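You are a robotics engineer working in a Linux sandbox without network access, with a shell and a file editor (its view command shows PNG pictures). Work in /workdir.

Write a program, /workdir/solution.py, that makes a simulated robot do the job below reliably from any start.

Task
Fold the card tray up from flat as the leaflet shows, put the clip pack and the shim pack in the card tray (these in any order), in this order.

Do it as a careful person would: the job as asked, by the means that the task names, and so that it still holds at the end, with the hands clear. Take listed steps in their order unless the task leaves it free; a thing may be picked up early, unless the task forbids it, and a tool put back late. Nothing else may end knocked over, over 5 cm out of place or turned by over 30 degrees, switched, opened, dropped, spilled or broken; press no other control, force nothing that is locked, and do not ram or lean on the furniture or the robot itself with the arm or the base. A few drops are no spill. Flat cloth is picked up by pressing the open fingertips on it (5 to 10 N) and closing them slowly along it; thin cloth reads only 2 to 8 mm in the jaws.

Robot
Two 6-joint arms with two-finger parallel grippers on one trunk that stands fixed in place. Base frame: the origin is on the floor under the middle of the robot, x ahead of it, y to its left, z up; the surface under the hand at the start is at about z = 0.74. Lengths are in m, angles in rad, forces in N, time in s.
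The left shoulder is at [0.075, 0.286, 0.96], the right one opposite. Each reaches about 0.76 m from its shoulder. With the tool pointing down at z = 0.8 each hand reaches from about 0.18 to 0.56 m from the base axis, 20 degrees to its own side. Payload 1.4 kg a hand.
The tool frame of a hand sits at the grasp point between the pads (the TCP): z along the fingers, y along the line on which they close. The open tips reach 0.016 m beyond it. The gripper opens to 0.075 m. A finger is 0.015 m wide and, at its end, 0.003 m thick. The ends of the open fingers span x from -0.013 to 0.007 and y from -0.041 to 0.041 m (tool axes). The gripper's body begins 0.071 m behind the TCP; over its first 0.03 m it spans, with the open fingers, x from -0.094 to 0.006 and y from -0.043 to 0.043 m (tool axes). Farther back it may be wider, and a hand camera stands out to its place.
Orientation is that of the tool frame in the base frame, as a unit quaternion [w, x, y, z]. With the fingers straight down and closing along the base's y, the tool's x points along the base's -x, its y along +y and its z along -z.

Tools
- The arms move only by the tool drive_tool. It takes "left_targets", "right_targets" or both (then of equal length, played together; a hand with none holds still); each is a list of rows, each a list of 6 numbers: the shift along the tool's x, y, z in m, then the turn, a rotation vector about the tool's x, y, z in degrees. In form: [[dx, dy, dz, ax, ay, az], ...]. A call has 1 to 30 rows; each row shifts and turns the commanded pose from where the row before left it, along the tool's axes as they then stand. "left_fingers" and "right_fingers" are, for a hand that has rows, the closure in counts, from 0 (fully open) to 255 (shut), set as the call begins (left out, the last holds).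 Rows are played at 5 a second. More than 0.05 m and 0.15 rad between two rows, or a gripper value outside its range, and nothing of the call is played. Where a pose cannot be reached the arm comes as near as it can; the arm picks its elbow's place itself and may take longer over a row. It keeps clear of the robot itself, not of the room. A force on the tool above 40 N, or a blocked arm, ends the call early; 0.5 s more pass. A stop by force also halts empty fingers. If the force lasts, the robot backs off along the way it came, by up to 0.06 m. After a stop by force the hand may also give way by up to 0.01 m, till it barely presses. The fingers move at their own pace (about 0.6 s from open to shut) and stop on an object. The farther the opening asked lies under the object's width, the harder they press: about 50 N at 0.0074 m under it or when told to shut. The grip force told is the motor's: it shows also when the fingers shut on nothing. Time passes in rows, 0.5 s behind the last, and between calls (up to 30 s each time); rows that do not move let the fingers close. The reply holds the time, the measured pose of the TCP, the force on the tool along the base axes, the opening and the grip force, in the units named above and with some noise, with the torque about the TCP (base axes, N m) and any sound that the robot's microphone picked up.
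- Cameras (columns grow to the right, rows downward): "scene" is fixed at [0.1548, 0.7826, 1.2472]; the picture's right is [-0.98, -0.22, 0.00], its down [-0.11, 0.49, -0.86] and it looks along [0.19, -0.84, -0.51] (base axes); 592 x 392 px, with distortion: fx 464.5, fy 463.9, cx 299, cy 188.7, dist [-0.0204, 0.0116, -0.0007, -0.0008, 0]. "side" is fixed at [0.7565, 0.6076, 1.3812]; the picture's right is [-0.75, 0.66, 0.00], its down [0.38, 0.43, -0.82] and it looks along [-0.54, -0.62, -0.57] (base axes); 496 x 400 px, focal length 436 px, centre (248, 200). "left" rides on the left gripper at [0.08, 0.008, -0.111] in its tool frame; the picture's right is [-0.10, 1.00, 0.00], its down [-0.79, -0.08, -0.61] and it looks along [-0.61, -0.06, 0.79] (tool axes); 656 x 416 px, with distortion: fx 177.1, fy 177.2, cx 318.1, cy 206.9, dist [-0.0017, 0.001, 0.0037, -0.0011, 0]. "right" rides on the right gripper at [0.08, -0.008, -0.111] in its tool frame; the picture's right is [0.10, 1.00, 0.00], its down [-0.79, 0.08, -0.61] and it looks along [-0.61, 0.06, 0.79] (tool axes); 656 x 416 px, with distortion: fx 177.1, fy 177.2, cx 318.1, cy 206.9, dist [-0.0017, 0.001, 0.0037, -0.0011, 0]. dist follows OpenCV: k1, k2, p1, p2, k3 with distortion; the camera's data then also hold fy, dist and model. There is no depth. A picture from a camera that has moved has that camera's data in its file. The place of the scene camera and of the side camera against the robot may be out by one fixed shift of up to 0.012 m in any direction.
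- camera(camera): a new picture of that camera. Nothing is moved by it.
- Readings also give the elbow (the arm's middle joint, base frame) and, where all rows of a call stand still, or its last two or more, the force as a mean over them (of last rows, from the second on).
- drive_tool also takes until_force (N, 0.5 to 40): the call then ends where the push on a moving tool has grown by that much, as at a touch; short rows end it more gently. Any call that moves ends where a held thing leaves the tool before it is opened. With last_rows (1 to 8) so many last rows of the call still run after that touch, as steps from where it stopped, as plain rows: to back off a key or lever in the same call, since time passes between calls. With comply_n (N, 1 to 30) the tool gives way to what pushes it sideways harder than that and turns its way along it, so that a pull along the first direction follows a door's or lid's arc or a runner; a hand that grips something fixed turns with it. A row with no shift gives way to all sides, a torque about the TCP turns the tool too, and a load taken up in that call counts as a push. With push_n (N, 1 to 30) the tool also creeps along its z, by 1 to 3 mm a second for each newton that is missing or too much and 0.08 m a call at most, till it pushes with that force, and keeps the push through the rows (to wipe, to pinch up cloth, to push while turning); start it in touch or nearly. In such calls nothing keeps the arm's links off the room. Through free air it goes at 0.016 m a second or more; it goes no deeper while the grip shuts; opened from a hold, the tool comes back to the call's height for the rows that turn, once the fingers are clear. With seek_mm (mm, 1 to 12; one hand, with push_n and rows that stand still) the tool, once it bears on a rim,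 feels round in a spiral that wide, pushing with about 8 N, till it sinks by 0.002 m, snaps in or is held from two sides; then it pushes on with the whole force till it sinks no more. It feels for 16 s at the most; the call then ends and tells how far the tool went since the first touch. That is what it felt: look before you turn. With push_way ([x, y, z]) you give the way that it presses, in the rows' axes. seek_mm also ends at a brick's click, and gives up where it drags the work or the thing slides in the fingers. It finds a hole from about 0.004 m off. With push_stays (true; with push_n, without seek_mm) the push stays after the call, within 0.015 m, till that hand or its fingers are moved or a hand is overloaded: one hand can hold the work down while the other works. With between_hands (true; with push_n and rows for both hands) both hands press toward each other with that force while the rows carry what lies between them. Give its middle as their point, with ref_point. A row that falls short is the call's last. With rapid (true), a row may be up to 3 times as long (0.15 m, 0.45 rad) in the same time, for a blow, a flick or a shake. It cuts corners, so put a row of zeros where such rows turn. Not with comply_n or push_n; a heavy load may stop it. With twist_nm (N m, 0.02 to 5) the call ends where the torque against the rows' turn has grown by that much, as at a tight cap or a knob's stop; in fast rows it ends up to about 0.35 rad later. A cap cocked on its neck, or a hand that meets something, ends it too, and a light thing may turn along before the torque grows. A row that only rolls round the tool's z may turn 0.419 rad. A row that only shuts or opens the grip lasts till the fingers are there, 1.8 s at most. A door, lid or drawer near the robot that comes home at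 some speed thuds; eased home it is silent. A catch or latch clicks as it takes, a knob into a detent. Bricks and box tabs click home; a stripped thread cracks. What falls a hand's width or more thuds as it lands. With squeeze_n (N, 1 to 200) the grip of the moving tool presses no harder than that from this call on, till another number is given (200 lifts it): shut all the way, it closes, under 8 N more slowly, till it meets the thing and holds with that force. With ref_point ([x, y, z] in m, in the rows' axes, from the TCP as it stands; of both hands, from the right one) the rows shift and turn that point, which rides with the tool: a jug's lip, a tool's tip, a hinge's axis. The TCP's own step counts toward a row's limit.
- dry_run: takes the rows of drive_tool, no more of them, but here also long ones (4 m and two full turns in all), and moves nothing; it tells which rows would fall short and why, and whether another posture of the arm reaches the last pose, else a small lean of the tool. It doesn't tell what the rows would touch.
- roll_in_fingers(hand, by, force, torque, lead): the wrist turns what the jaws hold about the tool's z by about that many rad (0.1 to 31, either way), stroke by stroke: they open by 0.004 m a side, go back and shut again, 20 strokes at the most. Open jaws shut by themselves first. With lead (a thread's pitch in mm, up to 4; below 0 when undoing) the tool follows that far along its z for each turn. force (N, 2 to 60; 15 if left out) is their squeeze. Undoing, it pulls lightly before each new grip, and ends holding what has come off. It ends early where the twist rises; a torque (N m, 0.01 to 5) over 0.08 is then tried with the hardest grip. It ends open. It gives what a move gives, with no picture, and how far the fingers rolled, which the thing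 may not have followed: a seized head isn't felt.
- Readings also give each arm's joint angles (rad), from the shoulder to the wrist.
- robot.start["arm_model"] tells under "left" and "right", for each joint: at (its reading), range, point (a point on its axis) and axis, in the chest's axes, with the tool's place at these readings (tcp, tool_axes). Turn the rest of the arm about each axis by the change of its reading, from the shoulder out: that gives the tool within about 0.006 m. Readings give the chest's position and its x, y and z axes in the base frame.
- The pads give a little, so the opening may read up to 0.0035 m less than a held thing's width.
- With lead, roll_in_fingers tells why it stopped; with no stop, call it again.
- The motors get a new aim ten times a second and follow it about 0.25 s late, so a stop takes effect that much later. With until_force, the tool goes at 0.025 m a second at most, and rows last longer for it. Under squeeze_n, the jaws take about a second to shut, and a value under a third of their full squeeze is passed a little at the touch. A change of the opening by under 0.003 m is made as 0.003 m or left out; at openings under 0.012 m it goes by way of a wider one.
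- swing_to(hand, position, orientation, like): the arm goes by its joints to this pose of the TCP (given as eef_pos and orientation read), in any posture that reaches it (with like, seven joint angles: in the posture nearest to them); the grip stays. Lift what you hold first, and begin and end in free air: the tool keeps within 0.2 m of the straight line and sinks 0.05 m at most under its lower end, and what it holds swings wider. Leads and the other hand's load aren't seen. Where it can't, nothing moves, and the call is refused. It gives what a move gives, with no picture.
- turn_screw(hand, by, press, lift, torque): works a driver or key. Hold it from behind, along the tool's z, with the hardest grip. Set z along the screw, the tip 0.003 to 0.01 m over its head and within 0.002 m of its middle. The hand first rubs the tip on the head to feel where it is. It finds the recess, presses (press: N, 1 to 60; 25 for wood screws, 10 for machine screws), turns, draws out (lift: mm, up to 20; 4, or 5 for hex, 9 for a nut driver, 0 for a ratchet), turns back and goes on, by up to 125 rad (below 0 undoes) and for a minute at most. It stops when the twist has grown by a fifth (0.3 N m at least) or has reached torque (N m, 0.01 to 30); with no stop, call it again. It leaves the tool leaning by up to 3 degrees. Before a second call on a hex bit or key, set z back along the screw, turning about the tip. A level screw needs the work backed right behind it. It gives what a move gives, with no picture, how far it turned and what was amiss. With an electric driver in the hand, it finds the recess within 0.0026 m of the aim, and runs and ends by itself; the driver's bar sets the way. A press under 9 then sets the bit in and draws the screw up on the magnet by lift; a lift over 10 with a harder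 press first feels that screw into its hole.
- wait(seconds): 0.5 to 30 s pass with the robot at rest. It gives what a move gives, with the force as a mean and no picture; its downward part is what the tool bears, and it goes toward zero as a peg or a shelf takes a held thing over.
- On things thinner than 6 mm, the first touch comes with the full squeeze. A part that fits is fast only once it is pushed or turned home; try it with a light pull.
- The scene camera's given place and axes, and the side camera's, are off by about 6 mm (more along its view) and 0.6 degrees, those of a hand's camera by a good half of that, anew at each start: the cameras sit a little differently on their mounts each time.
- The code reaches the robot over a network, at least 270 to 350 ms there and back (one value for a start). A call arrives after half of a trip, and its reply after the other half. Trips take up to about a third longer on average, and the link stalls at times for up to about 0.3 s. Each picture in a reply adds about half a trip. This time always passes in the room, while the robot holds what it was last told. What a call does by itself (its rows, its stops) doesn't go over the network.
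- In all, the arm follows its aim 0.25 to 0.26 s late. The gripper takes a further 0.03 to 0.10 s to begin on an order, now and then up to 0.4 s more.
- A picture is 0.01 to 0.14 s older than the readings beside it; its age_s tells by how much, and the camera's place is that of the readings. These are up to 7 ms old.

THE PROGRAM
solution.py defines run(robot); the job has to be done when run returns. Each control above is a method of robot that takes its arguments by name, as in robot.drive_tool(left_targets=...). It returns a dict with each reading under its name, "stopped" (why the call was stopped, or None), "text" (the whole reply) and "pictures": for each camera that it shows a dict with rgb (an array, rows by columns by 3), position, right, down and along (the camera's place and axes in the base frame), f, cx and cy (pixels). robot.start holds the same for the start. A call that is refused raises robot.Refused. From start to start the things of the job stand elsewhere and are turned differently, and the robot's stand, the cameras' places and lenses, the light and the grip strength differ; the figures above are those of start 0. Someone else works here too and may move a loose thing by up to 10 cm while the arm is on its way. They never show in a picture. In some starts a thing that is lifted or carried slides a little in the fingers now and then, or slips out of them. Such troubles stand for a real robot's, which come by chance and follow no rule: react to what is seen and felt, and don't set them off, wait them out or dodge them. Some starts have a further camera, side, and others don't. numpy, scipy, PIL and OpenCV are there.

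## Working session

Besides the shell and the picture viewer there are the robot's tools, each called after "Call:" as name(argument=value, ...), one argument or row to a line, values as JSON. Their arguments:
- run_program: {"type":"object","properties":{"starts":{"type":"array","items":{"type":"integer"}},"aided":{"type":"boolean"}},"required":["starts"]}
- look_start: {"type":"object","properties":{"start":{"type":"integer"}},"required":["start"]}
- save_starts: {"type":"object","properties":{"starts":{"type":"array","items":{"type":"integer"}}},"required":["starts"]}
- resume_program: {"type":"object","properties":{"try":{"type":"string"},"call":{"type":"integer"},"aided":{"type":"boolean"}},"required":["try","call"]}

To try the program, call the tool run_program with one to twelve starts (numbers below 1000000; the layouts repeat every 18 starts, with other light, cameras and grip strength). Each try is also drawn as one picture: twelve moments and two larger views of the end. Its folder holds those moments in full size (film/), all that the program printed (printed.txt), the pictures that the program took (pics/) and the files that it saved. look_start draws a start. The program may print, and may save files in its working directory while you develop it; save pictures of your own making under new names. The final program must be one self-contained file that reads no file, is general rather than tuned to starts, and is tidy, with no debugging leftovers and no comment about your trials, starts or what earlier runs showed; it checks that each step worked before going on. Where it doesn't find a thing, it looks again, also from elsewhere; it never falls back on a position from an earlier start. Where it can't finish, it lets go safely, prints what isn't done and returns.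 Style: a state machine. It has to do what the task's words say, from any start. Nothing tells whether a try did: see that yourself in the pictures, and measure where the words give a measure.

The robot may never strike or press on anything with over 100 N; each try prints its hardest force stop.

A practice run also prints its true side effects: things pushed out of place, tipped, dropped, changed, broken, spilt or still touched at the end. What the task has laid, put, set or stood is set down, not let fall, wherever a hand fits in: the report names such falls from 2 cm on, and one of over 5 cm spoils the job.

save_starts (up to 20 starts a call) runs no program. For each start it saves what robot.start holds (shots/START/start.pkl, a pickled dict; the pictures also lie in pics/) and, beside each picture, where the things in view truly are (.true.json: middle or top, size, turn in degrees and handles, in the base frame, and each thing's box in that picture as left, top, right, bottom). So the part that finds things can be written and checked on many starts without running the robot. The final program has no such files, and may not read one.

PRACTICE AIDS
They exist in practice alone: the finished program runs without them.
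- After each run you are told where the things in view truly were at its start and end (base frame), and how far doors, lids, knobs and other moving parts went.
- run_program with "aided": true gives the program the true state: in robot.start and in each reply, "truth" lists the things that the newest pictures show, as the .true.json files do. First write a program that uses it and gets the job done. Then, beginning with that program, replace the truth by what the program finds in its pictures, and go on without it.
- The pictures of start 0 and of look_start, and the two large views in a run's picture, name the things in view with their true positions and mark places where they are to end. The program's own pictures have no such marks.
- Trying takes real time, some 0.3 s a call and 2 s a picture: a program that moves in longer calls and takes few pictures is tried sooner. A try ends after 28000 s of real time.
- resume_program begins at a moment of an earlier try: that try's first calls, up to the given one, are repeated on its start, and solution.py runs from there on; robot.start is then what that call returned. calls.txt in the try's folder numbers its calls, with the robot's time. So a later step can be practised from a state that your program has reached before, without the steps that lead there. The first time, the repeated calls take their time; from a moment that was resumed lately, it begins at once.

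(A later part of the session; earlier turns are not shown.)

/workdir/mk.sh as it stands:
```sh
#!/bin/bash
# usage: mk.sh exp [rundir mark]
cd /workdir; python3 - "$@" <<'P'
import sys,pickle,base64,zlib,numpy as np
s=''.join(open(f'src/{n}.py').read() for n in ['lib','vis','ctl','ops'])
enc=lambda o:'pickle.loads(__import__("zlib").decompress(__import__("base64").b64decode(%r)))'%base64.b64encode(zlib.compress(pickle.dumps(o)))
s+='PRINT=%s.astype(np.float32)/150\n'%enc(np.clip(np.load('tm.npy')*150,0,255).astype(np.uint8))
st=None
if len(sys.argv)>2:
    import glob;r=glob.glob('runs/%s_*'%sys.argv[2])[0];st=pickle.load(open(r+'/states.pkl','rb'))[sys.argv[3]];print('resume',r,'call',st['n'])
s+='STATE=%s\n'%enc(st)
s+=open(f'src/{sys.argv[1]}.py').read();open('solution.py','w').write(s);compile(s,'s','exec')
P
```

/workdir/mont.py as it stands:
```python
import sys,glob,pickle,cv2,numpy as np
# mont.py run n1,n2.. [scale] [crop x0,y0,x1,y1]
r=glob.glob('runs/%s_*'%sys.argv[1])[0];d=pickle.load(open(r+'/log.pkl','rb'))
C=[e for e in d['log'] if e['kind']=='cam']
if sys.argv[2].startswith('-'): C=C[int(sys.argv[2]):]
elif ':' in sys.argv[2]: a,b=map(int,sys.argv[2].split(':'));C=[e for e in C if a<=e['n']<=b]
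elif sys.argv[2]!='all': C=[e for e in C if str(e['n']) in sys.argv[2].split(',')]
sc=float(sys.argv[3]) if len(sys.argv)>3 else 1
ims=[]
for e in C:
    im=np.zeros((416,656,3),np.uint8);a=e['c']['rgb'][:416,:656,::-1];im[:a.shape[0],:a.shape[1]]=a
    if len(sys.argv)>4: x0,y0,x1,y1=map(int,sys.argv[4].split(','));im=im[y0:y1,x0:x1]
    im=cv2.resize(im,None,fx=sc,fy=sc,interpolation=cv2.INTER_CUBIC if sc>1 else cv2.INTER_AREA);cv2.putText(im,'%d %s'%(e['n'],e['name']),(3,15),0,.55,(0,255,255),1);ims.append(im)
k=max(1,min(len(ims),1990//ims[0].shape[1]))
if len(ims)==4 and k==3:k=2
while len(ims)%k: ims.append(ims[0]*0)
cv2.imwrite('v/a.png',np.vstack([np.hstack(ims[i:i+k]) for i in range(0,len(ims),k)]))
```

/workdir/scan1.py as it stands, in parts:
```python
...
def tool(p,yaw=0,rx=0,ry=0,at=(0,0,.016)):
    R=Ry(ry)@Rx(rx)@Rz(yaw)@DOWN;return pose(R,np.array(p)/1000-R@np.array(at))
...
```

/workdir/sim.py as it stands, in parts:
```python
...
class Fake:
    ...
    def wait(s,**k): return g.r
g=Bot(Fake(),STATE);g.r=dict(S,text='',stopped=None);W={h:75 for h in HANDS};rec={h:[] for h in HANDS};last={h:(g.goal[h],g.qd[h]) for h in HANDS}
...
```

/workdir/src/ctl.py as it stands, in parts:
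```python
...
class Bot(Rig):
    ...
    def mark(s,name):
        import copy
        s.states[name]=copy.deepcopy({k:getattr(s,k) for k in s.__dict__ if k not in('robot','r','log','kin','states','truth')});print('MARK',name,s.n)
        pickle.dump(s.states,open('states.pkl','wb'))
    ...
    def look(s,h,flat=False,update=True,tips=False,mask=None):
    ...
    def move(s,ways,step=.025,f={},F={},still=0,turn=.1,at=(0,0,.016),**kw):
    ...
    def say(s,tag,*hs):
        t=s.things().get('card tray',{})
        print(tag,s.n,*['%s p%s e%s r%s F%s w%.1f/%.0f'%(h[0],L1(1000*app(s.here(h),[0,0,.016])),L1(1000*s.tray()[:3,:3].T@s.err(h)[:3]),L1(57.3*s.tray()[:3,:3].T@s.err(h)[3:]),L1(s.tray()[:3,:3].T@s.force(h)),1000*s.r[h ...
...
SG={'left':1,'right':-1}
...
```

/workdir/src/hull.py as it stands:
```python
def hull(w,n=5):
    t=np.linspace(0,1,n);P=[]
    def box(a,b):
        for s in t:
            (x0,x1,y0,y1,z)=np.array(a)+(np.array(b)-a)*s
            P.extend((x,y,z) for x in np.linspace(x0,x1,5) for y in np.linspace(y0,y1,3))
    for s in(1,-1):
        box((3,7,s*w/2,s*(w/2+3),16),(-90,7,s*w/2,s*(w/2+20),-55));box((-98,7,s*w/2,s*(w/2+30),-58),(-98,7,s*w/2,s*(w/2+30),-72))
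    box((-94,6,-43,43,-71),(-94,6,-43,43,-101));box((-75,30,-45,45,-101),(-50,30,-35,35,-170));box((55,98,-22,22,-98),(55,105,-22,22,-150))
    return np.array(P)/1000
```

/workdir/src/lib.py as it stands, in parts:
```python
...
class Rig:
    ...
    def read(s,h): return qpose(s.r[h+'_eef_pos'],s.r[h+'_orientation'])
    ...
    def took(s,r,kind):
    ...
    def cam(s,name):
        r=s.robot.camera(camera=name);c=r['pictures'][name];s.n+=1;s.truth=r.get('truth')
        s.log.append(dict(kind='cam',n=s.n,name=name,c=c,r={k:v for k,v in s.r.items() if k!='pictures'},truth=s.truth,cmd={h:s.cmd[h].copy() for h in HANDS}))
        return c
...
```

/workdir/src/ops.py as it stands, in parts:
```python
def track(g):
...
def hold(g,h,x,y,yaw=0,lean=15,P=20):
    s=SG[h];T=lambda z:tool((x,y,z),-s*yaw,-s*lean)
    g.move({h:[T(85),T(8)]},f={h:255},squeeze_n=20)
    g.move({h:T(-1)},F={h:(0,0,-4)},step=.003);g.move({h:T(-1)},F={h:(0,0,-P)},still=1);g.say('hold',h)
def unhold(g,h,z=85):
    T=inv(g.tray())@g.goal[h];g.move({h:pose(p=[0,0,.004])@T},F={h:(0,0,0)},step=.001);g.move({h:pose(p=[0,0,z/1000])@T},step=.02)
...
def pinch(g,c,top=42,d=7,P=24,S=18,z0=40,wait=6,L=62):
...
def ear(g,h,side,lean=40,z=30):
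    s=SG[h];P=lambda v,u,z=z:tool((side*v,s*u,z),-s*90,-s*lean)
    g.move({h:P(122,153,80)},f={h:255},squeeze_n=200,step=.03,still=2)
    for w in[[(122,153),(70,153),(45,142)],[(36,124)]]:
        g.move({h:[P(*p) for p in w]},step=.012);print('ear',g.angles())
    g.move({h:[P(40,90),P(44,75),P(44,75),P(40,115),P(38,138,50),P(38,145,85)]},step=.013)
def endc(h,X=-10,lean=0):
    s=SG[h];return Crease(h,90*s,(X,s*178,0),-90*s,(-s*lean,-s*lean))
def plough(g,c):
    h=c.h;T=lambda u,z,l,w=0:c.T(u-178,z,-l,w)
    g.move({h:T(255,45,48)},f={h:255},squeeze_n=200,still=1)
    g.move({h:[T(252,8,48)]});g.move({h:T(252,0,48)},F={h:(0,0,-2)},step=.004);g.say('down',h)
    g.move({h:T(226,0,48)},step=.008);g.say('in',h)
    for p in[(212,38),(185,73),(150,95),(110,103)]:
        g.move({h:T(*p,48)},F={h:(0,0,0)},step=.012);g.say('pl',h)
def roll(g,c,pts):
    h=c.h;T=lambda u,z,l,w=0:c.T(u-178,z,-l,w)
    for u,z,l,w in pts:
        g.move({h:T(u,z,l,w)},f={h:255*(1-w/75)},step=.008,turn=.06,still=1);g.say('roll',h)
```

Call:
resume_program(
  try="runs/037_start6",
  call=120,
  aided=true,
)

```text
start 6: the program ran to its end; ended at 346 s after 35 calls; force stops 1, the hardest at 40 N; side effects: ct tray left inner is still touched; picture: runs/038_start6/film.png
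truly, at the start (base frame, m): card tray middle [0.438, -0.08, 0.741], turned -90.0 degrees; clip pack middle [0.43, 0.351, 0.753], turned -19.0 degrees; card tray inside top [0.442, -0.08, 0.743], turned -90.0 degrees; shim pack middle [0.593, -0.368, 0.751], turned -32.0 degrees; card tray right front ear middle [0.34, -0.214, 0.741], turned to 0.0 degrees (shut 90.0, open 0.0); card tray front wall middle [0.34, -0.079, 0.741], turned to 0.0 degrees (shut 90.0, open 0.0); card tray right outer wall middle [0.437, -0.22, 0.741], turned to 0.0 degrees (shut 90.0, open 0.0); card tray right wall top middle [0.437, -0.255, 0.741], turned to 0.0 degrees (shut 90.0, open 0.0); card tray right inner wall middle [0.437, -0.289, 0.741], turned to 0.0 degrees (shut 90.0, open 0.0); card tray left front ear middle [0.342, 0.056, 0.741], turned to 0.0 degrees (shut 90.0, open 0.0); card tray right back ear middle [0.534, -0.215, 0.741], turned to 0.0 degrees (shut 90.0, open 0.0); card tray back wall middle [0.536, -0.08, 0.741], turned to 0.0 degrees (shut 90.0, open 0.0); card tray left outer wall middle [0.439, 0.06, 0.741], turned to 0.0 degrees (shut 90.0, open 0.0); card tray left wall top middle [0.439, 0.095, 0.741], turned to 0.0 degrees (shut 90.0, open 0.0); card tray left inner wall middle [0.439, 0.129, 0.741], turned to 0.0 degrees (shut 90.0, open 0.0); card tray left back ear middle [0.535, 0.054, 0.741], turned to 0.0 degrees (shut 90.0, open 0.0)
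truly, at the end (base frame, m): card tray middle [0.38, -0.038, 0.741], turned -82.0 degrees; clip pack middle [0.43, 0.351, 0.753], turned -19.0 degrees; card tray inside top [0.384, -0.038, 0.743], turned -82.0 degrees; shim pack middle [0.593, -0.368, 0.751], turned -32.0 degrees; card tray left wall top middle [0.369, 0.045, 0.803], turned to 6.9 degrees (shut 90.0, open 0.0); card tray left inner wall middle [0.373, 0.014, 0.816], turned to 43.2 degrees (shut 90.0, open 0.0); card tray left outer wall middle [0.367, 0.058, 0.771], turned to 111.3 degrees (shut 90.0, open 0.0); card tray left front ear middle [0.302, 0.032, 0.776], turned to 144.4 degrees (shut 90.0, open 0.0); card tray right front ear middle [0.337, -0.163, 0.782], turned to 65.4 degrees (shut 90.0, open 0.0); card tray right outer wall middle [0.4, -0.177, 0.742], turned to 0.3 degrees (shut 90.0, open 0.0); card tray left back ear middle [0.436, 0.051, 0.777], turned to 143.5 degrees (shut 90.0, open 0.0); card tray front wall middle [0.298, -0.05, 0.768], turned to 57.6 degrees (shut 90.0, open 0.0); card tray right back ear middle [0.458, -0.149, 0.781], turned to 58.7 degrees (shut 90.0, open 0.0); card tray back wall middle [0.463, -0.027, 0.768], turned to 57.1 degrees (shut 90.0, open 0.0); card tray right wall top middle [0.404, -0.211, 0.742], turned to 0.0 degrees (shut 90.0, open 0.0); card tray right inner wall middle [0.409, -0.245, 0.742], turned to -0.0 degrees (shut 90.0, open 0.0)
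truly, parts that move: card tray right front ear turns from 90 (shut) to 0 (open) degrees: 0 at the start, 0 to 65.5 on the way, 65.4 at the end; card tray front wall turns from 90 (shut) to 0 (open) degrees: 0 at the start, 0 to 84.8 on the way, 57.6 at the end; card tray right outer wall turns from 90 (shut) to 0 (open) degrees: 0 at the start, 0 to 0.3 on the way, 0.3 at the end; card tray right wall top turns from 90 (shut) to 0 (open) degrees: 0 at the start, 0 to 0 on the way, 0 at the end; card tray right inner wall turns from 90 (shut) to 0 (open) degrees: 0 at the start, 0 to 0 on the way, -0 at the end; card tray left front ear turns from 90 (shut) to 0 (open) degrees: 0 at the start, -1.2 to 145.2 on the way, 144.4 at the end; card tray right back ear turns from 90 (shut) to 0 (open) degrees: 0 at the start, 0 to 69.7 on the way, 58.7 at the end; card tray back wall turns from 90 (shut) to 0 (open) degrees: 0 at the start, 0 to 73.5 on the way, 57.1 at the end
, -38, 741, -82, 0)
off 133 l p(-7.3 205.4 41.1) e(-1.2 -1.4 -0.6) r(0.5 -0.6 -1.0) F(2.6 -3.1 -1.2) w75.0/0 | LI=11 LT=-2 LbE=66 LfE=67 RbE=59 RfE=66 b=58 f=61 (380, -37, 741, -82, 0)
MARK pinched 133
down 137 l p(-8.3 255.6 -4.5) e(-2.3 3.5 -4.4) r(0.5 0.6 0.5) F(-2.7 0.6 2.6) w0.0/45 | LI=11 LT=-2 LbE=66 LfE=67 RbE=59 RfE=66 b=58 f=61 (380, -37, 741, -82, 0)
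in 138 l p(-7.4 231.8 -4.3) e(-1.4 5.6 -4.1) r(0.8 -0.1 -0.0) F(1.4 0.6 -2.9) w0.0/45 | LI=11 LT=-2 LbE=66 LfE=67 RbE=59 RfE=66 b=58 f=61 (380, -37, 741, -82, 0)
pl 139 l p(-6.2 218.7 35.5) e(-0.2 6.5 -2.3) r(0.7 0.2 0.4) F(3.0 3.2 -2.9) w0.0/45 | LI=23 LO=8 LT=7 LbE=66 LfE=67 RbE=59 RfE=66 b=58 f=61 (380, -37, 741, -82, 0)
pl 140 l p(-6.6 192.3 70.4) e(-0.7 7.1 -2.4) r(1.0 0.4 0.8) F(-2.0 2.5 -3.1) w0.0/45 | LI=30 LO=24 LT=12 LbE=66 LfE=67 RbE=59 RfE=66 b=58 f=61 (380, -37, 741, -82, 0)
pl 141 l p(-4.4 154.2 94.1) e(1.5 4.2 -0.9) r(0.3 -0.1 0.4) F(-0.7 2.9 -1.5) w0.0/45 | LI=28 LO=49 LT=10 LbE=66 LfE=67 RbE=59 RfE=66 b=58 f=61 (380, -37, 741, -82, 0)
pl 142 l p(-5.8 116.0 102.1) e(0.1 6.0 -0.9) r(0.2 0.2 0.4) F(-2.8 2.7 0.9) w0.0/45 | LI=26 LO=72 LT=9 LbE=79 LfE=79 RbE=59 RfE=66 b=58 f=60 (380, -37, 741, -82, 0)
MARK ploughed 142
roll 145 l p(-8.6 114.4 87.6) e(-2.6 4.5 -3.6) r(1.0 0.5 0.3) F(0.5 0.4 2.9) w30.1/0 | LI=25 LO=80 LT=8 LbE=84 LfE=84 RbE=59 RfE=66 b=58 f=60 (380, -37, 741, -82, 0)
roll 146 l p(-5.5 103.4 79.7) e(0.6 2.3 3.9) r(-1.3 0.4 -0.2) F(-3.1 2.5 4.2) w57.9/0 | LI=26 LO=88 LT=8 LbE=90 LfE=89 RbE=59 RfE=66 b=58 f=60 (380, -37, 741, -82, 0)
roll 147 l p(-5.2 85.4 72.4) e(1.1 -2.5 16.4) r(-3.7 1.1 -0.2) F(-4.0 6.4 7.1) w58.1/1 | LI=38 LO=98 LT=6 LbE=105 LfE=105 RbE=59 RfE=66 b=59 f=60 (380, -37, 741, -82, 0)
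MARK r1 149
roll 150 l p(-7.2 76.5 61.5) e(-0.8 -10.3 20.6) r(-5.2 1.2 -0.4) F(-4.3 4.7 7.9) w52.5/1 | LI=52 LO=102 LT=11 LbE=116 LfE=117 RbE=59 RfE=66 b=61 f=62 (380, -37, 741, -82, 0)
roll 151 l p(-5.4 73.1 60.0) e(1.0 -16.8 31.0) r(-6.5 1.3 -0.2) F(-4.1 4.5 12.4) w40.5/1 | LI=60 LO=104 LT=10 LbE=123 LfE=123 RbE=59 RfE=66 b=62 f=60 (380, -38, 741, -82, 0)
MARK r2 153
roll 154 l p(-5.2 75.5 57.2) e(1.0 -20.6 32.6) r(-6.9 0.7 0.2) F(-4.0 3.7 12.7) w25.0/3 | LI=67 LO=107 LT=12 LbE=135 LfE=135 RbE=59 RfE=65 b=58 f=60 (380, -38, 741, -82, 0)
STOP 155 stopped in row 2 (right hand): the force on the tool passed its limit at 40 N (the readings are from after the stop); the commanded pose is now the measured one
  ! 155 stops so far: 1, the hardest at 40 N
ABORT lost right
MARK end 155
```

```bash
cd /workdir && head -8 runs/038*/printed.txt | cut -c1-200; python3 mont.py 038 all 1
```

```text
hold 123 r p(-5.3 -55.1 -3.4) e(-5.0 -4.9 -2.4) r(-0.5 1.3 0.2) F(-3.4 -1.4 27.1) w0.0/45 | LbE=66 LfE=67 RbE=59 RfE=66 b=58 f=61 (380, -38, 741, -82, 0)
pinch 127 l p(-8.9 212.0 -6.9) e(-2.8 3.4 -4.0) r(0.6 0.3 -0.6) F(-1.1 -0.8 27.4) w50.9/10 | LbE=66 LfE=67 RbE=59 RfE=66 b=58 f=61 (380, -38, 741, -82, 0)
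lift10 128 l p(-8.0 210.2 0.5) e(-1.6 6.2 -3.1) r(-0.0 1.2 0.3) F(-1.3 3.8 24.4) w50.6/15 | LI=12 LbE=66 LfE=67 RbE=59 RfE=66 b=58 f=61 (380, -38, 741, -82, 0)
lift20 129 l p(-7.4 207.4 5.9) e(-1.1 4.8 -2.1) r(-0.1 1.0 0.6) F(-1.8 3.5 24.0) w50.4/15 | LI=22 LbE=66 LfE=67 RbE=59 RfE=66 b=58 f=61 (380, -38, 741, -82, 0)
lift30 130 l p(-7.2 203.9 10.7) e(-1.0 3.3 -1.3) r(-0.4 0.5 0.7) F(-3.5 4.4 21.0) w50.4/16 | LI=32 LbE=74 LfE=67 RbE=59 RfE=66 b=58 f=61 (380, -38, 741, -82, 0)
off 133 l p(-7.3 205.4 41.1) e(-1.2 -1.4 -0.6) r(0.5 -0.6 -1.0) F(2.6 -3.1 -1.2) w75.0/0 | LI=11 LT=-2 LbE=66 LfE=67 RbE=59 RfE=66 b=58 f=61 (380, -37, 741, -82, 0)
MARK pinched 133
down 137 l p(-8.3 255.6 -4.5) e(-2.3 3.5 -4.4) r(0.5 0.6 0.5) F(-2.7 0.6 2.6) w0.0/45 | LI=11 LT=-2 LbE=66 LfE=67 RbE=59 RfE=66 b=58 f=61 (380, -37, 741, -82, 0)
```

View /workdir/v/a.png

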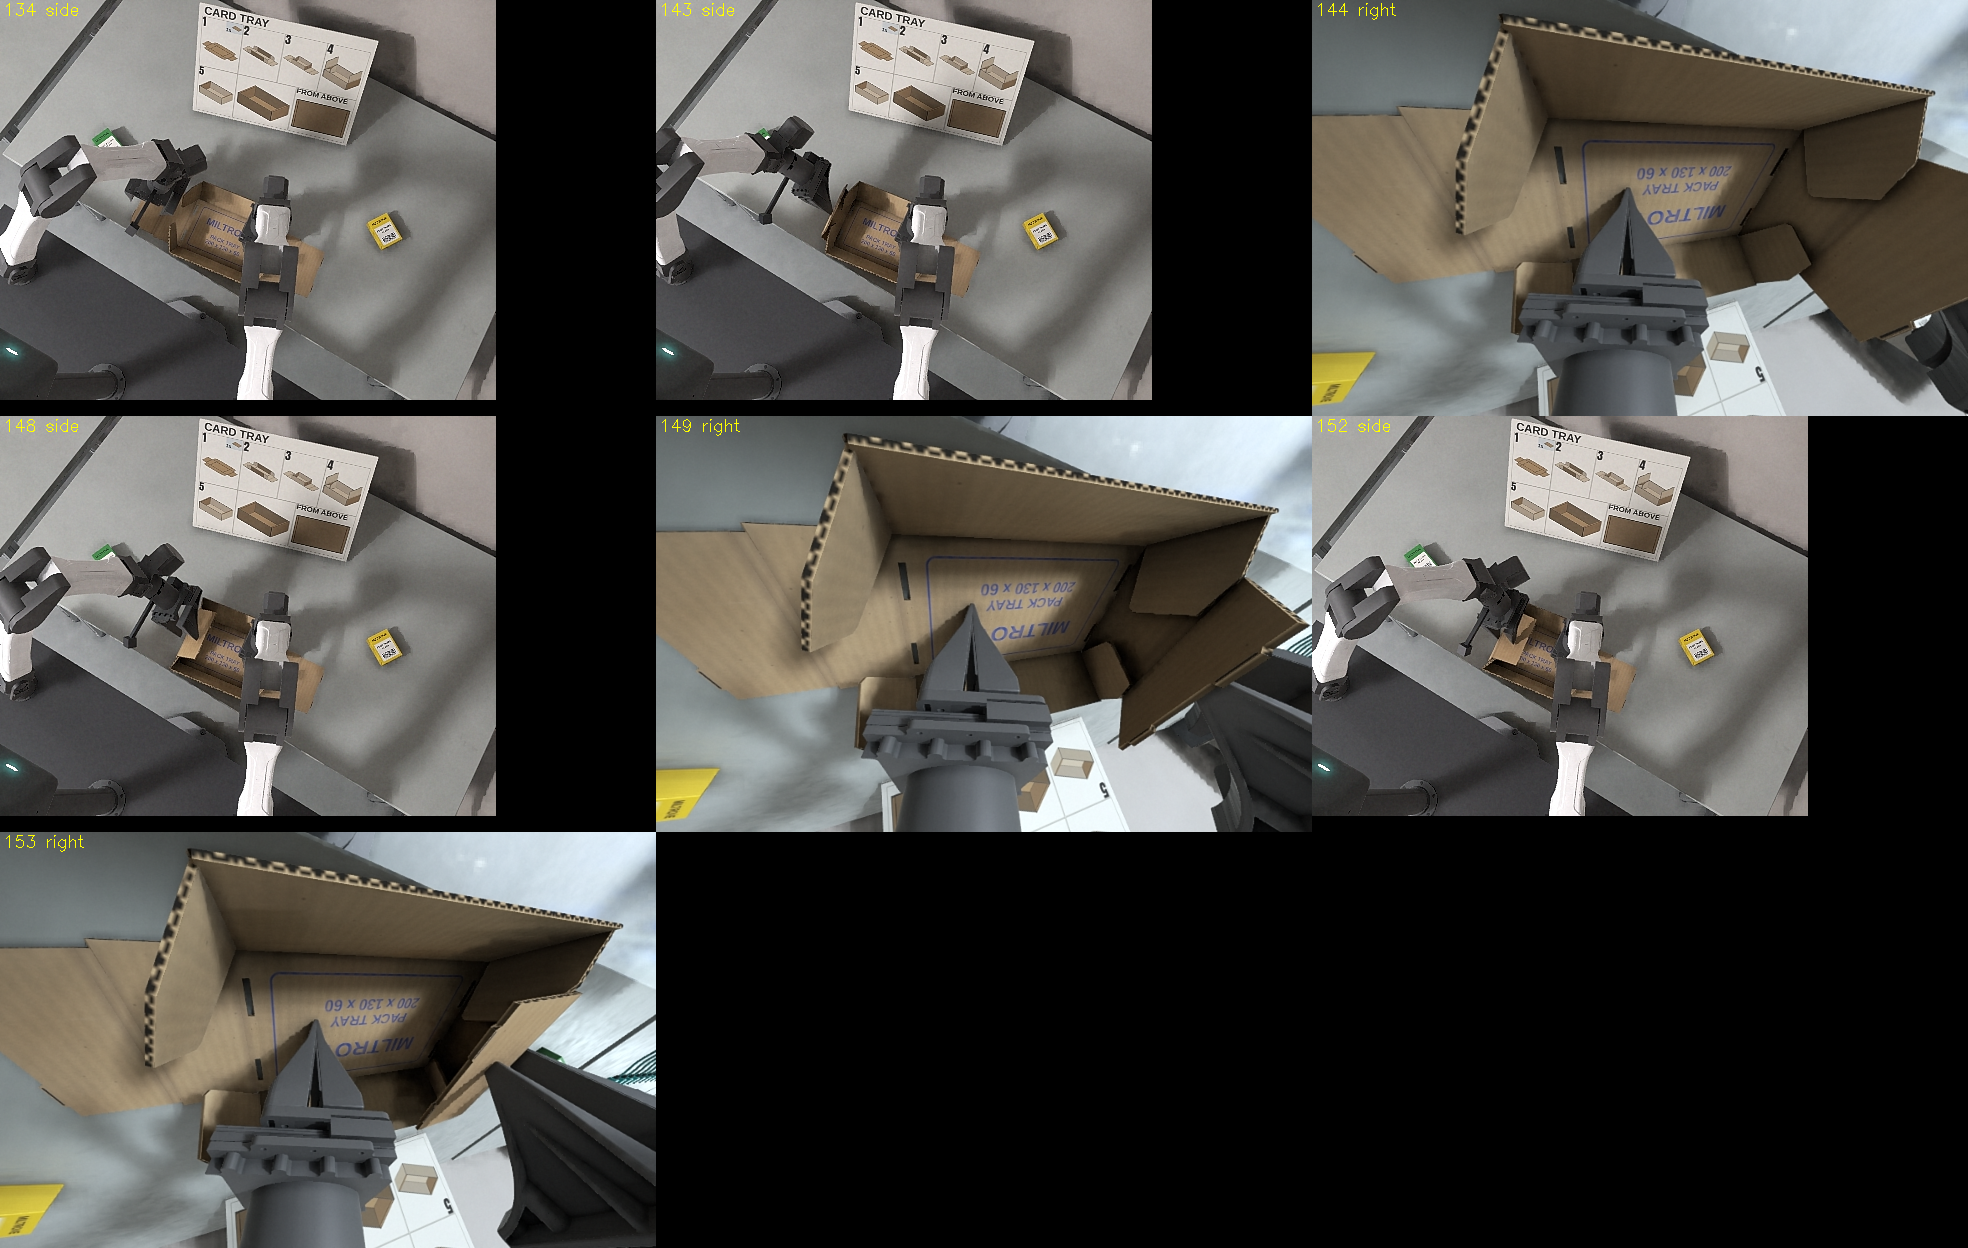

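```bash
cd /workdir && cat >> src/ops.py <<'P'
def flatten(g,h,side,Y=55,lean=22,r=47,top=165,M=.45):
    s=SG[h];P=lambda v,z:tool((side*v,s*Y,z),-s*90,-s*lean)
    A=lambda a:P(66.5+r*np.cos(np.radians(a))+4*np.sin(np.radians(a)),r*np.sin(np.radians(a))-1.5*np.cos(np.radians(a))-1.5)
    N=lambda a:M/r*1000*np.clip((a-64)/60,0,1)*np.array([-side*np.sin(np.radians(a)),0,np.cos(np.radians(a))])*[.6,1,1]
    g.move({h:P(118,85)},f={h:255},squeeze_n=200,step=.03,still=1)
    g.move({h:[P(118,40),P(100,42)]},step=.015)
    for a in(90,115,140,top): g.move({h:A(a)},F={h:N(a)},step=.006,still=1);g.say('fl%d'%a,h)
    g.took(g.robot.wait(seconds=3),'wait')
    g.move({h:[A(140),A(115)]},F={h:N(90)},step=.01);g.move({h:[A(90),P(90,50),P(95,85)]},F={h:(0,0,0)},step=.012)
P
cat > src/e13.py <<'P'
def job(g):
    h='left';o='right'
    g.move({'left':tool((0,160,90),-90,-25)},f={'left':0},still=2);track(g);g.look('left')
    for side,x in((-1,12),(1,-38)):
        hold(g,o,x,-40);flatten(g,h,side);g.say('done',h,o);unhold(g,o);track(g);g.cam('side')
    g.mark('flat')
P
./mk.sh e13 034 w1 && python3 sim.py
```

```text
resume runs/034_start6 call 84
94 BAD ['left'] jl 1.161 jc 1.160 body 0.138 table 0.042 hh 0.014
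107 BAD ['left'] jl 1.042 jc 0.967 body 0.158 table 0.042 hh 0.012
108 BAD ['left'] jl 0.943 jc 0.885 body 0.173 table 0.048 hh 0.014
111 BAD ['right'] jl 0.696 jc 0.683 body 0.095 table 0.042 hh 0.009
done 111
```

```bash
cd /workdir && sed -i 's/hold(g,o,x,-40);flatten(g,h,side)/hold(g,o,x,-48,P=17);flatten(g,h,side,62)/' src/e13.py && ./mk.sh e13 034 w1 && python3 sim.py
```

```text
resume runs/034_start6 call 84
111 BAD ['right'] jl 0.695 jc 0.682 body 0.096 table 0.042 hh 0.013
done 111
```

Call:
resume_program(
  try="runs/034_start6",
  call=84,
  aided=true,
)

```text
start 6: the program ran to its end; ended at 261 s after 32 calls; force stops 0; side effects: none; picture: runs/039_start6/film.png
truly, at the start (base frame, m): card tray middle [0.438, -0.08, 0.741], turned -90.0 degrees; clip pack middle [0.43, 0.351, 0.753], turned -19.0 degrees; card tray inside top [0.442, -0.08, 0.743], turned -90.0 degrees; shim pack middle [0.593, -0.368, 0.751], turned -32.0 degrees; card tray right front ear middle [0.34, -0.214, 0.741], turned to 0.0 degrees (shut 90.0, open 0.0); card tray front wall middle [0.34, -0.079, 0.741], turned to 0.0 degrees (shut 90.0, open 0.0); card tray right outer wall middle [0.437, -0.22, 0.741], turned to 0.0 degrees (shut 90.0, open 0.0); card tray right wall top middle [0.437, -0.255, 0.741], turned to 0.0 degrees (shut 90.0, open 0.0); card tray right inner wall middle [0.437, -0.289, 0.741], turned to 0.0 degrees (shut 90.0, open 0.0); card tray left front ear middle [0.342, 0.056, 0.741], turned to 0.0 degrees (shut 90.0, open 0.0); card tray right back ear middle [0.534, -0.215, 0.741], turned to 0.0 degrees (shut 90.0, open 0.0); card tray back wall middle [0.536, -0.08, 0.741], turned to 0.0 degrees (shut 90.0,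 open 0.0); card tray left outer wall middle [0.439, 0.06, 0.741], turned to 0.0 degrees (shut 90.0, open 0.0); card tray left wall top middle [0.439, 0.095, 0.741], turned to 0.0 degrees (shut 90.0, open 0.0); card tray left inner wall middle [0.439, 0.129, 0.741], turned to 0.0 degrees (shut 90.0, open 0.0); card tray left back ear middle [0.535, 0.054, 0.741], turned to 0.0 degrees (shut 90.0, open 0.0)
truly, at the end (base frame, m): card tray middle [0.379, -0.035, 0.741], turned -82.0 degrees; clip pack middle [0.43, 0.351, 0.753], turned -19.0 degrees; card tray inside top [0.383, -0.035, 0.743], turned -82.0 degrees; shim pack middle [0.593, -0.368, 0.751], turned -32.0 degrees; card tray front wall middle [0.313, -0.045, 0.773], turned to 89.8 degrees (shut 90.0, open 0.0); card tray left back ear middle [0.43, 0.109, 0.771], turned to -1.3 degrees (shut 90.0, open 0.0); card tray back wall middle [0.449, -0.025, 0.773], turned to 81.8 degrees (shut 90.0, open 0.0); card tray right front ear middle [0.316, -0.176, 0.772], turned to -33.9 degrees (shut 90.0, open 0.0); card tray right outer wall middle [0.4, -0.174, 0.742], turned to 0.0 degrees (shut 90.0, open 0.0); card tray left outer wall middle [0.358, 0.103, 0.742], turned to 0.0 degrees (shut 90.0, open 0.0); card tray right back ear middle [0.47, -0.158, 0.771], turned to -1.3 degrees (shut 90.0, open 0.0); card tray right wall top middle [0.405, -0.208, 0.742], turned to 0.0 degrees (shut 90.0, open 0.0); card tray left wall top middle [0.353, 0.138, 0.742], turned to 0.1 degrees (shut 90.0, open 0.0); card tray right inner wall middle [0.41, -0.242, 0.742], turned to -0.0 degrees (shut 90.0, open 0.0); card tray left inner wall middle [0.348, 0.172, 0.742], turned to 0.1 degrees (shut 90.0, open 0.0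); card tray left front ear middle [0.277, 0.081, 0.772], turned to -33.9 degrees (shut 90.0, open 0.0)
truly, parts that move: card tray right front ear turns from 90 (shut) to 0 (open) degrees: 0 at the start, -69.3 to 0 on the way, -33.9 at the end; card tray front wall turns from 90 (shut) to 0 (open) degrees: 0 at the start, 0 to 158.5 on the way, 89.8 at the end; card tray right outer wall turns from 90 (shut) to 0 (open) degrees: 0 at the start, 0 to 0 on the way, 0 at the end; card tray right wall top turns from 90 (shut) to 0 (open) degrees: 0 at the start, 0 to 0 on the way, 0 at the end; card tray right inner wall turns from 90 (shut) to 0 (open) degrees: 0 at the start, 0 to 0 on the way, -0 at the end; card tray left front ear turns from 90 (shut) to 0 (open) degrees: 0 at the start, -69.3 to 0 on the way, -33.9 at the end; card tray right back ear turns from 90 (shut) to 0 (open) degrees: 0 at the start, -10 to 0.9 on the way, -1.3 at the end; card tray back wall turns from 90 (shut) to 0 (open) degrees: 0 at the start, 0 to 139.5 on the way, 81.8 at the end
look left 86 cc 0.76 tip moves [-2.7  0.7  0.1] [-0.8 -0.2 -0.5]
hold 89 r p(7.0 -55.6 -2.6) e(-4.7 -7.3 -1.5) r(-1.1 1.3 0.2) F(-0.6 -2.4 25.7) w0.0/20 | LbE=1 LfE=-1 RbE=1 b=65 f=63 (380, -36, 741, -82, 0)
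fl90 92 l p(-66.9 59.8 47.7) e(3.3 -2.2 2.2) r(-0.1 -1.2 -0.3) F(-5.4 4.8 2.3) w0.0/42 | LbE=1 LfE=-1 RbE=1 b=65 f=92 (380, -36, 741, -82, 0)
fl115 93 l p(-46.6 60.7 39.1) e(3.3 -1.3 -2.6) r(0.1 -1.6 -0.5) F(-6.5 2.1 2.8) w0.0/42 | LbE=1 LfE=-1 RbE=1 b=65 f=115 (380, -36, 741, -82, 0)
fl140 94 l p(-31.9 61.2 27.9) e(0.9 -0.9 -1.9) r(0.3 -1.0 -0.3) F(-7.0 3.6 7.9) w0.0/42 | LbE=1 LfE=-6 RbE=1 RfE=-6 b=65 f=138 (380, -36, 741, -82, 0)
fl165 95 l p(-28.9 62.1 21.6) e(-6.6 -0.0 9.5) r(0.4 0.7 -0.3) F(-5.1 3.5 17.8) w0.0/42 | LbE=1 LfE=-25 RbE=1 RfE=-25 b=65 f=146 (380, -36, 741, -82, 0)
done 98 l p(-93.0 63.2 85.6) e(1.8 1.2 0.5) r(-0.1 -0.3 0.6) F(0.0 1.0 -2.3) w0.0/42 r p(7.0 -55.4 -2.6) e(-4.6 -7.2 -1.5) r(-0.8 1.4 -0.0) F(0.0 -3.1 25.4) w0.0/20 | LbE=1 LfE=-34 RbE=1 RfE=-34 b=65 f=90 (380, -36, 741, -82, 0)
hold 104 r p(-42.5 -53.2 -1.8) e(-4.1 -5.1 -0.8) r(-0.4 1.3 0.3) F(0.3 -2.1 26.6) w0.0/20 | LbE=1 LfE=-34 RbE=1 RfE=-34 b=65 f=90 (379, -36, 741, -82, 0)
fl90 107 l p(64.5 68.4 42.0) e(-5.7 6.1 -3.4) r(0.9 1.4 0.6) F(6.7 -2.6 -1.5) w0.0/41 | LbE=1 LfE=-34 RbE=1 RfE=-34 b=99 f=90 (379, -36, 741, -82, 0)
fl115 108 l p(42.1 69.3 32.7) e(-7.7 7.0 -8.9) r(1.0 2.0 0.4) F(8.6 -2.4 -0.7) w0.0/42 | LbE=0 LfE=-34 RbE=0 RfE=-34 b=129 f=90 (379, -36, 741, -82, 0)
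fl140 109 l p(36.2 69.6 27.2) e(2.9 7.4 -2.6) r(0.6 -0.2 0.9) F(6.7 -1.5 4.7) w0.0/42 | LbE=-4 LfE=-34 RbE=-4 RfE=-34 b=137 f=90 (379, -35, 741, -82, 0)
fl165 110 l p(43.6 67.5 15.4) e(20.3 5.4 3.3) r(0.3 -4.0 1.6) F(5.0 0.9 13.3) w0.0/42 | LbE=-10 LfE=-34 RbE=-10 RfE=-34 b=140 f=90 (379, -35, 741, -82, 0)
done 113 l p(90.9 60.2 79.9) e(-3.9 -2.0 -5.0) r(0.6 0.3 -0.8) F(-0.1 -0.4 -3.2) w0.0/42 r p(-42.6 -53.1 -1.7) e(-4.2 -5.0 -0.7) r(-0.2 1.3 0.2) F(-0.1 -3.1 26.2) w0.0/20 | LbE=-1 LfE=-34 RbE=-1 RfE=-34 b=82 f=90 (379, -35, 741, -82, 0)
MARK flat 116
MARK end 116
```

```bash
cd /workdir && python3 - <<'P'
s=open('src/ops.py').read()
s=s.replace("for a in(90,115,140,top): g.move({h:A(a)},F={h:N(a)},step=.006,still=1);g.say('fl%d'%a,h)","for a in(90,115,top): g.move({h:A(a)},F={h:N(a)},step=.006,still=1)\n    g.say('fl',h)").replace("top=165,M=.45","top=144,M=.5").replace("[A(140),A(115)]","[A(115)]")
s=s.replace("P(122,153,80)","P(105,153,85)").replace("[[(122,153),(70,153),(45,142)],[(36,124)]]","[[(105,153),(56,153),(32,142),(24,124)]]").replace("[P(40,90),P(44,75),P(44,75),P(40,115),P(38,138,50),P(38,145,85)]","[P(28,92),P(31,80),P(31,80),P(28,115),P(26,138,50),P(26,145,85)]")
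open('src/ops.py','w').write(s)
P
cat > src/e13.py <<'P'
def job(g):
    h='left';o='right'
    g.move({'left':tool((0,160,90),-90,-25)},f={'left':0},still=2);track(g);g.look('left')
    for side,x in((-1,5),(1,-30)):
        hold(g,o,x,-50,P=17);flatten(g,h,side,62)
        if side<0: unhold(g,o,10)
    g.mark('flat')
    for h,o in(('left','right'),('right','left')):
        if h=='right': hold(g,o,0,SG[o]*30,P=17)
        for side in(1,-1): ear(g,h,side)
        unhold(g,o);track(g)
        g.move({o:tool((0,SG[o]*160,90),-SG[o]*90,-SG[o]*25)},f={o:0},still=2);g.look(o)
    g.mark('ears')
    h='left';o='right';c=endc(h)
    hold(g,o,-15,-60,P=17)
    pinch(g,c,top=30,L=59.5,z0=70,wait=4);g.mark('pinched')
    plough(g,c);g.mark('ploughed')
    roll(g,c,[(100,103,50,30),(82,97,48,58),(65,72,35,58)]);g.cam('side');g.cam(o);g.mark('r1')
    roll(g,c,[(64,50,22,52),(72,32,10,40)]);g.cam('side');g.cam(o);g.mark('r2')
    roll(g,c,[(86,25,3,24),(104,25,0,0)]);g.cam('side');g.cam(o);g.mark('r3')
P
./mk.sh e13 034 w1 && python3 sim.py | grep -v '^ear'
```

```text
resume runs/034_start6 call 84
done 155
```

Call:
resume_program(
  try="runs/034_start6",
  call=84,
  aided=true,
)

```text
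start 6: the program ran to its end; ended at 383 s after 83 calls; force stops 0; side effects: ct tray is still touched; picture: runs/040_start6/film.png
truly, at the start (base frame, m): card tray middle [0.438, -0.08, 0.741], turned -90.0 degrees; clip pack middle [0.43, 0.351, 0.753], turned -19.0 degrees; card tray inside top [0.442, -0.08, 0.743], turned -90.0 degrees; shim pack middle [0.593, -0.368, 0.751], turned -32.0 degrees; card tray right front ear middle [0.34, -0.214, 0.741], turned to 0.0 degrees (shut 90.0, open 0.0); card tray front wall middle [0.34, -0.079, 0.741], turned to 0.0 degrees (shut 90.0, open 0.0); card tray right outer wall middle [0.437, -0.22, 0.741], turned to 0.0 degrees (shut 90.0, open 0.0); card tray right wall top middle [0.437, -0.255, 0.741], turned to 0.0 degrees (shut 90.0, open 0.0); card tray right inner wall middle [0.437, -0.289, 0.741], turned to 0.0 degrees (shut 90.0, open 0.0); card tray left front ear middle [0.342, 0.056, 0.741], turned to 0.0 degrees (shut 90.0, open 0.0); card tray right back ear middle [0.534, -0.215, 0.741], turned to 0.0 degrees (shut 90.0, open 0.0); card tray back wall middle [0.536, -0.08, 0.741], turned to 0.0 degrees (shut 90.0, open 0.0); card tray left outer wall middle [0.439, 0.06, 0.741], turned to 0.0 degrees (shut 90.0, open 0.0); card tray left wall top middle [0.439, 0.095, 0.741], turned to 0.0 degrees (shut 90.0, open 0.0); card tray left inner wall middle [0.439, 0.129, 0.741], turned to 0.0 degrees (shut 90.0, open 0.0); card tray left back ear middle [0.535, 0.054, 0.741], turned to 0.0 degrees (shut 90.0, open 0.0)
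truly, at the end (base frame, m): card tray middle [0.387, -0.036, 0.741], turned -85.0 degrees; clip pack middle [0.43, 0.351, 0.753], turned -19.0 degrees; card tray inside top [0.391, -0.036, 0.743], turned -85.0 degrees; shim pack middle [0.593, -0.368, 0.751], turned -32.0 degrees; card tray left outer wall middle [0.376, 0.104, 0.741], turned to -0.0 degrees (shut 90.0, open 0.0); card tray right front ear middle [0.349, -0.159, 0.777], turned to 60.9 degrees (shut 90.0, open 0.0); card tray left back ear middle [0.435, 0.087, 0.781], turned to 62.1 degrees (shut 90.0, open 0.0); card tray left front ear middle [0.304, 0.093, 0.771], turned to 0.4 degrees (shut 90.0, open 0.0); card tray left wall top middle [0.373, 0.138, 0.742], turned to 6.2 degrees (shut 90.0, open 0.0); card tray right outer wall middle [0.398, -0.175, 0.742], turned to 0.3 degrees (shut 90.0, open 0.0); card tray front wall middle [0.314, -0.042, 0.772], turned to 77.6 degrees (shut 90.0, open 0.0); card tray left inner wall middle [0.37, 0.171, 0.753], turned to 14.3 degrees (shut 90.0, open 0.0); card tray right back ear middle [0.456, -0.153, 0.78], turned to 54.9 degrees (shut 90.0, open 0.0); card tray right wall top middle [0.401, -0.21, 0.742], turned to 0.0 degrees (shut 90.0, open 0.0); card tray back wall middle [0.468, -0.029, 0.769], turned to 61.7 degrees (shut 90.0, open 0.0); card tray right inner wall middle [0.404, -0.244, 0.742], turned to -0.0 degrees (shut 90.0, open 0.0)
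truly, parts that move: card tray right front ear turns from 90 (shut) to 0 (open) degrees: 0 at the start, -13.9 to 64.3 on the way, 60.9 at the end; card tray front wall turns from 90 (shut) to 0 (open) degrees: 0 at the start, 0 to 141.6 on the way, 77.6 at the end; card tray right outer wall turns from 90 (shut) to 0 (open) degrees: 0 at the start, 0 to 0.6 on the way, 0.3 at the end; card tray right wall top turns from 90 (shut) to 0 (open) degrees: 0 at the start, 0 to 0 on the way, 0 at the end; card tray right inner wall turns from 90 (shut) to 0 (open) degrees: 0 at the start, 0 to 0 on the way, -0 at the end; card tray left front ear turns from 90 (shut) to 0 (open) degrees: 0 at the start, -13.9 to 12.9 on the way, 0.4 at the end; card tray right back ear turns from 90 (shut) to 0 (open) degrees: 0 at the start, 0 to 71.9 on the way, 54.9 at the end; card tray back wall turns from 90 (shut) to 0 (open) degrees: 0 at the start, 0 to 103.9 on the way, 61.7 at the end
) r(-0.2 1.1 0.9) F(-3.1 3.7 23.1) w53.0/16 | LI=22 LbE=62 RbE=55 RfE=61 b=62 f=78 (387, -36, 741, -85, 0)
lift30 143 l p(-7.4 205.1 10.2) e(-1.1 3.4 -2.5) r(-0.5 0.5 1.0) F(-3.6 3.4 22.0) w53.0/16 | LI=32 LbE=76 RbE=55 RfE=61 b=62 f=78 (387, -36, 741, -85, 0)
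off 146 l p(-6.8 205.7 40.3) e(-1.7 -0.2 -1.4) r(1.0 -0.3 -0.7) F(3.1 -2.3 -0.7) w74.9/0 | LI=11 LT=-2 LbE=62 RbE=55 RfE=61 b=62 f=78 (387, -36, 741, -85, 0)
MARK pinched 146
down 149 l p(-7.8 254.7 -5.3) e(-1.8 2.6 -5.1) r(0.7 0.5 0.3) F(-1.6 0.7 4.1) w0.0/40 | LI=11 LT=-2 LbE=62 RbE=55 RfE=61 b=62 f=78 (387, -36, 741, -85, 0)
in 150 l p(-4.4 232.8 -4.4) e(1.4 6.6 -4.1) r(1.4 -0.6 0.3) F(3.8 1.7 -2.0) w0.0/41 | LI=11 LT=-2 LbE=62 RbE=55 RfE=61 b=62 f=78 (387, -36, 741, -85, 0)
pl 151 l p(-7.7 218.6 31.1) e(-1.7 6.3 -6.6) r(1.5 0.4 0.4) F(2.9 1.1 -3.7) w0.0/40 | LI=28 LO=2 LT=11 LbE=62 RbE=55 RfE=61 b=62 f=78 (387, -36, 741, -85, 0)
pl 152 l p(-8.4 188.8 69.7) e(-2.4 3.6 -3.0) r(1.3 0.6 0.3) F(0.8 -0.1 -2.8) w0.0/41 | LI=14 LT=6 LbE=62 RbE=55 RfE=61 b=62 f=78 (387, -36, 741, -85, 0)
pl 153 l p(-4.0 152.7 93.2) e(1.9 2.7 -1.7) r(0.2 -0.3 0.2) F(0.3 0.7 -2.5) w0.0/40 | LI=14 LT=6 LbE=62 RbE=55 RfE=61 b=62 f=78 (387, -36, 741, -85, 0)
pl 154 l p(-5.1 113.2 101.8) e(0.9 3.2 -1.3) r(-0.2 0.2 0.3) F(0.5 1.0 -3.4) w0.0/41 | LI=14 LT=6 LbE=62 RbE=55 RfE=61 b=62 f=78 (387, -36, 741, -85, 0)
MARK ploughed 154
roll 155 l p(-8.5 110.2 87.4) e(-2.3 0.4 -3.9) r(1.1 0.6 -0.1) F(0.2 -0.9 2.3) w30.1/0 | LI=14 LT=6 LbE=62 RbE=55 RfE=61 b=62 f=78 (387, -36, 741, -85, 0)
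roll 156 l p(-3.5 104.6 74.2) e(2.4 3.2 -1.3) r(-0.1 0.2 0.7) F(-2.1 2.0 1.0) w57.9/0 | LI=14 LT=6 LbE=62 RbE=55 RfE=61 b=62 f=78 (387, -36, 741, -85, 0)
roll 157 l p(-6.4 92.4 54.4) e(-0.3 3.6 -1.0) r(0.1 0.6 0.5) F(-3.8 2.1 1.1) w57.9/0 | LI=14 LT=6 LbE=62 RbE=55 RfE=61 b=62 f=78 (387, -36, 741, -85, 0)
MARK r1 159
roll 160 l p(-5.8 92.5 40.2) e(0.3 4.5 -0.0) r(-0.1 0.6 0.6) F(-3.8 2.8 0.6) w52.0/0 | LI=14 LT=6 LbE=62 RbE=55 RfE=61 b=62 f=78 (387, -36, 741, -85, 0)
roll 161 l p(-5.3 95.2 28.4) e(0.7 3.4 -0.1) r(0.3 0.3 0.6) F(-3.7 3.2 0.5) w40.0/0 | LI=14 LT=6 LbE=62 RbE=55 RfE=61 b=62 f=78 (387, -36, 741, -85, 0)
MARK r2 163
roll 164 l p(-6.0 103.0 24.1) e(0.1 4.9 -0.3) r(0.4 0.5 0.9) F(-4.2 4.1 0.7) w24.0/0 | LI=14 LT=6 LbE=62 RbE=55 RfE=61 b=62 f=78 (387, -36, 741, -85, 0)
roll 165 l p(-5.5 108.4 24.9) e(0.6 4.3 -0.1) r(0.5 0.3 0.9) F(-4.5 4.5 0.9) w0.0/45 | LI=14 LT=6 LbE=62 RbE=55 RfE=61 b=62 f=78 (387, -36, 741, -85, 0)
MARK r3 167
MARK end 167
```

```bash
cd /workdir && head -22 runs/040*/printed.txt | cut -c1-200
```

```text
look left 86 cc 0.77 tip moves [-3.3  0.7  0.2] [-0.9  0.1 -0.4]
hold 89 r p(-0.6 -57.8 -1.9) e(-5.2 -7.5 -0.8) r(-1.3 1.5 0.2) F(1.5 -3.7 24.6) w0.3/0 | LbE=1 LfE=-1 RbE=1 b=65 f=63 (380, -36, 741, -82, 0)
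fl 94 l p(-31.0 61.1 26.7) e(-0.4 -1.0 -0.6) r(0.5 -1.0 -0.3) F(-6.4 2.4 10.6) w0.0/43 | LbE=1 LfE=-10 RbE=1 RfE=-10 b=65 f=140 (380, -36, 741, -82, 0)
hold 102 r p(-37.8 -55.0 -1.3) e(-7.2 -4.8 -0.3) r(-0.7 2.0 0.4) F(0.2 -1.4 23.3) w0.2/0 | LbE=1 LfE=-1 RbE=1 RfE=-1 b=65 f=82 (380, -36, 741, -82, 0)
fl 107 l p(57.0 67.7 38.9) e(24.8 5.7 11.5) r(-0.1 -4.7 1.4) F(9.0 1.0 10.6) w0.0/43 | LbE=1 LfE=-1 RbE=1 RfE=-1 b=104 f=82 (380, -36, 741, -82, 0)
MARK flat 110
ear LbE=78 LfE=-1 RbE=1 RfE=-1 b=86 f=82
ear LO=-1 LT=1 LbE=62 LfE=13 RO=1 RbE=1 RfE=-1 b=62 f=103
look right 120 cc 0.68 tip moves [-1.3  1.7 -4.5] [-0.6 -0.1  0.2]
hold 123 l p(-2.5 36.8 -6.1) e(-2.4 6.4 -5.0) r(1.5 0.3 0.0) F(2.2 0.3 21.0) w0.0/43 | LT=1 LbE=62 RO=0 RbE=1 RfE=-1 b=62 f=82 (387, -38, 741, -86, 0)
ear LT=1 LbE=62 RO=0 RbE=72 RfE=-1 b=71 f=82
ear LT=1 LbE=62 RO=0 RbE=55 RfE=64 b=62 f=88
look left 133 cc 0.72 tip moves [ 0.4 -0.8  1.2] [-0.4 -0.4  0.2]
MARK ears 133
hold 136 r p(-23.4 -65.0 -2.0) e(-7.9 -4.8 -1.0) r(-0.8 1.9 0.4) F(-2.0 -1.6 25.3) w0.0/42 | LT=1 LbE=62 RO=0 RbE=55 RfE=61 b=62 f=78 (387, -38, 741, -85, 0)
pinch 140 l p(-9.2 212.7 -7.1) e(-3.2 4.1 -4.2) r(0.7 -0.1 -0.5) F(0.0 -1.1 26.4) w53.1/17 | LbE=62 RbE=55 RfE=61 b=62 f=78 (387, -36, 741, -85, 0)
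lift10 141 l p(-8.0 211.2 0.5) e(-1.7 6.0 -3.3) r(0.3 1.0 0.4) F(-2.2 4.4 23.7) w53.0/16 | LI=13 LbE=62 RbE=55 RfE=61 b=62 f=78 (387, -36, 741, -85, 0)
lift20 142 l p(-7.5 208.7 5.5) e(-1.1 4.9 -2.9) r(-0.2 1.1 0.9) F(-3.1 3.7 23.1) w53.0/16 | LI=22 LbE=62 RbE=55 RfE=61 b=62 f=78 (387, -36, 741, -85, 0)
lift30 143 l p(-7.4 205.1 10.2) e(-1.1 3.4 -2.5) r(-0.5 0.5 1.0) F(-3.6 3.4 22.0) w53.0/16 | LI=32 LbE=76 RbE=55 RfE=61 b=62 f=78 (387, -36, 741, -85, 0)
off 146 l p(-6.8 205.7 40.3) e(-1.7 -0.2 -1.4) r(1.0 -0.3 -0.7) F(3.1 -2.3 -0.7) w74.9/0 | LI=11 LT=-2 LbE=62 RbE=55 RfE=61 b=62 f=78 (387, -36, 741, -85, 0)
MARK pinched 146
down 149 l p(-7.8 254.7 -5.3) e(-1.8 2.6 -5.1) r(0.7 0.5 0.3) F(-1.6 0.7 4.1) w0.0/40 | LI=11 LT=-2 LbE=62 RbE=55 RfE=61 b=62 f=78 (387, -36, 741, -85, 0)
```

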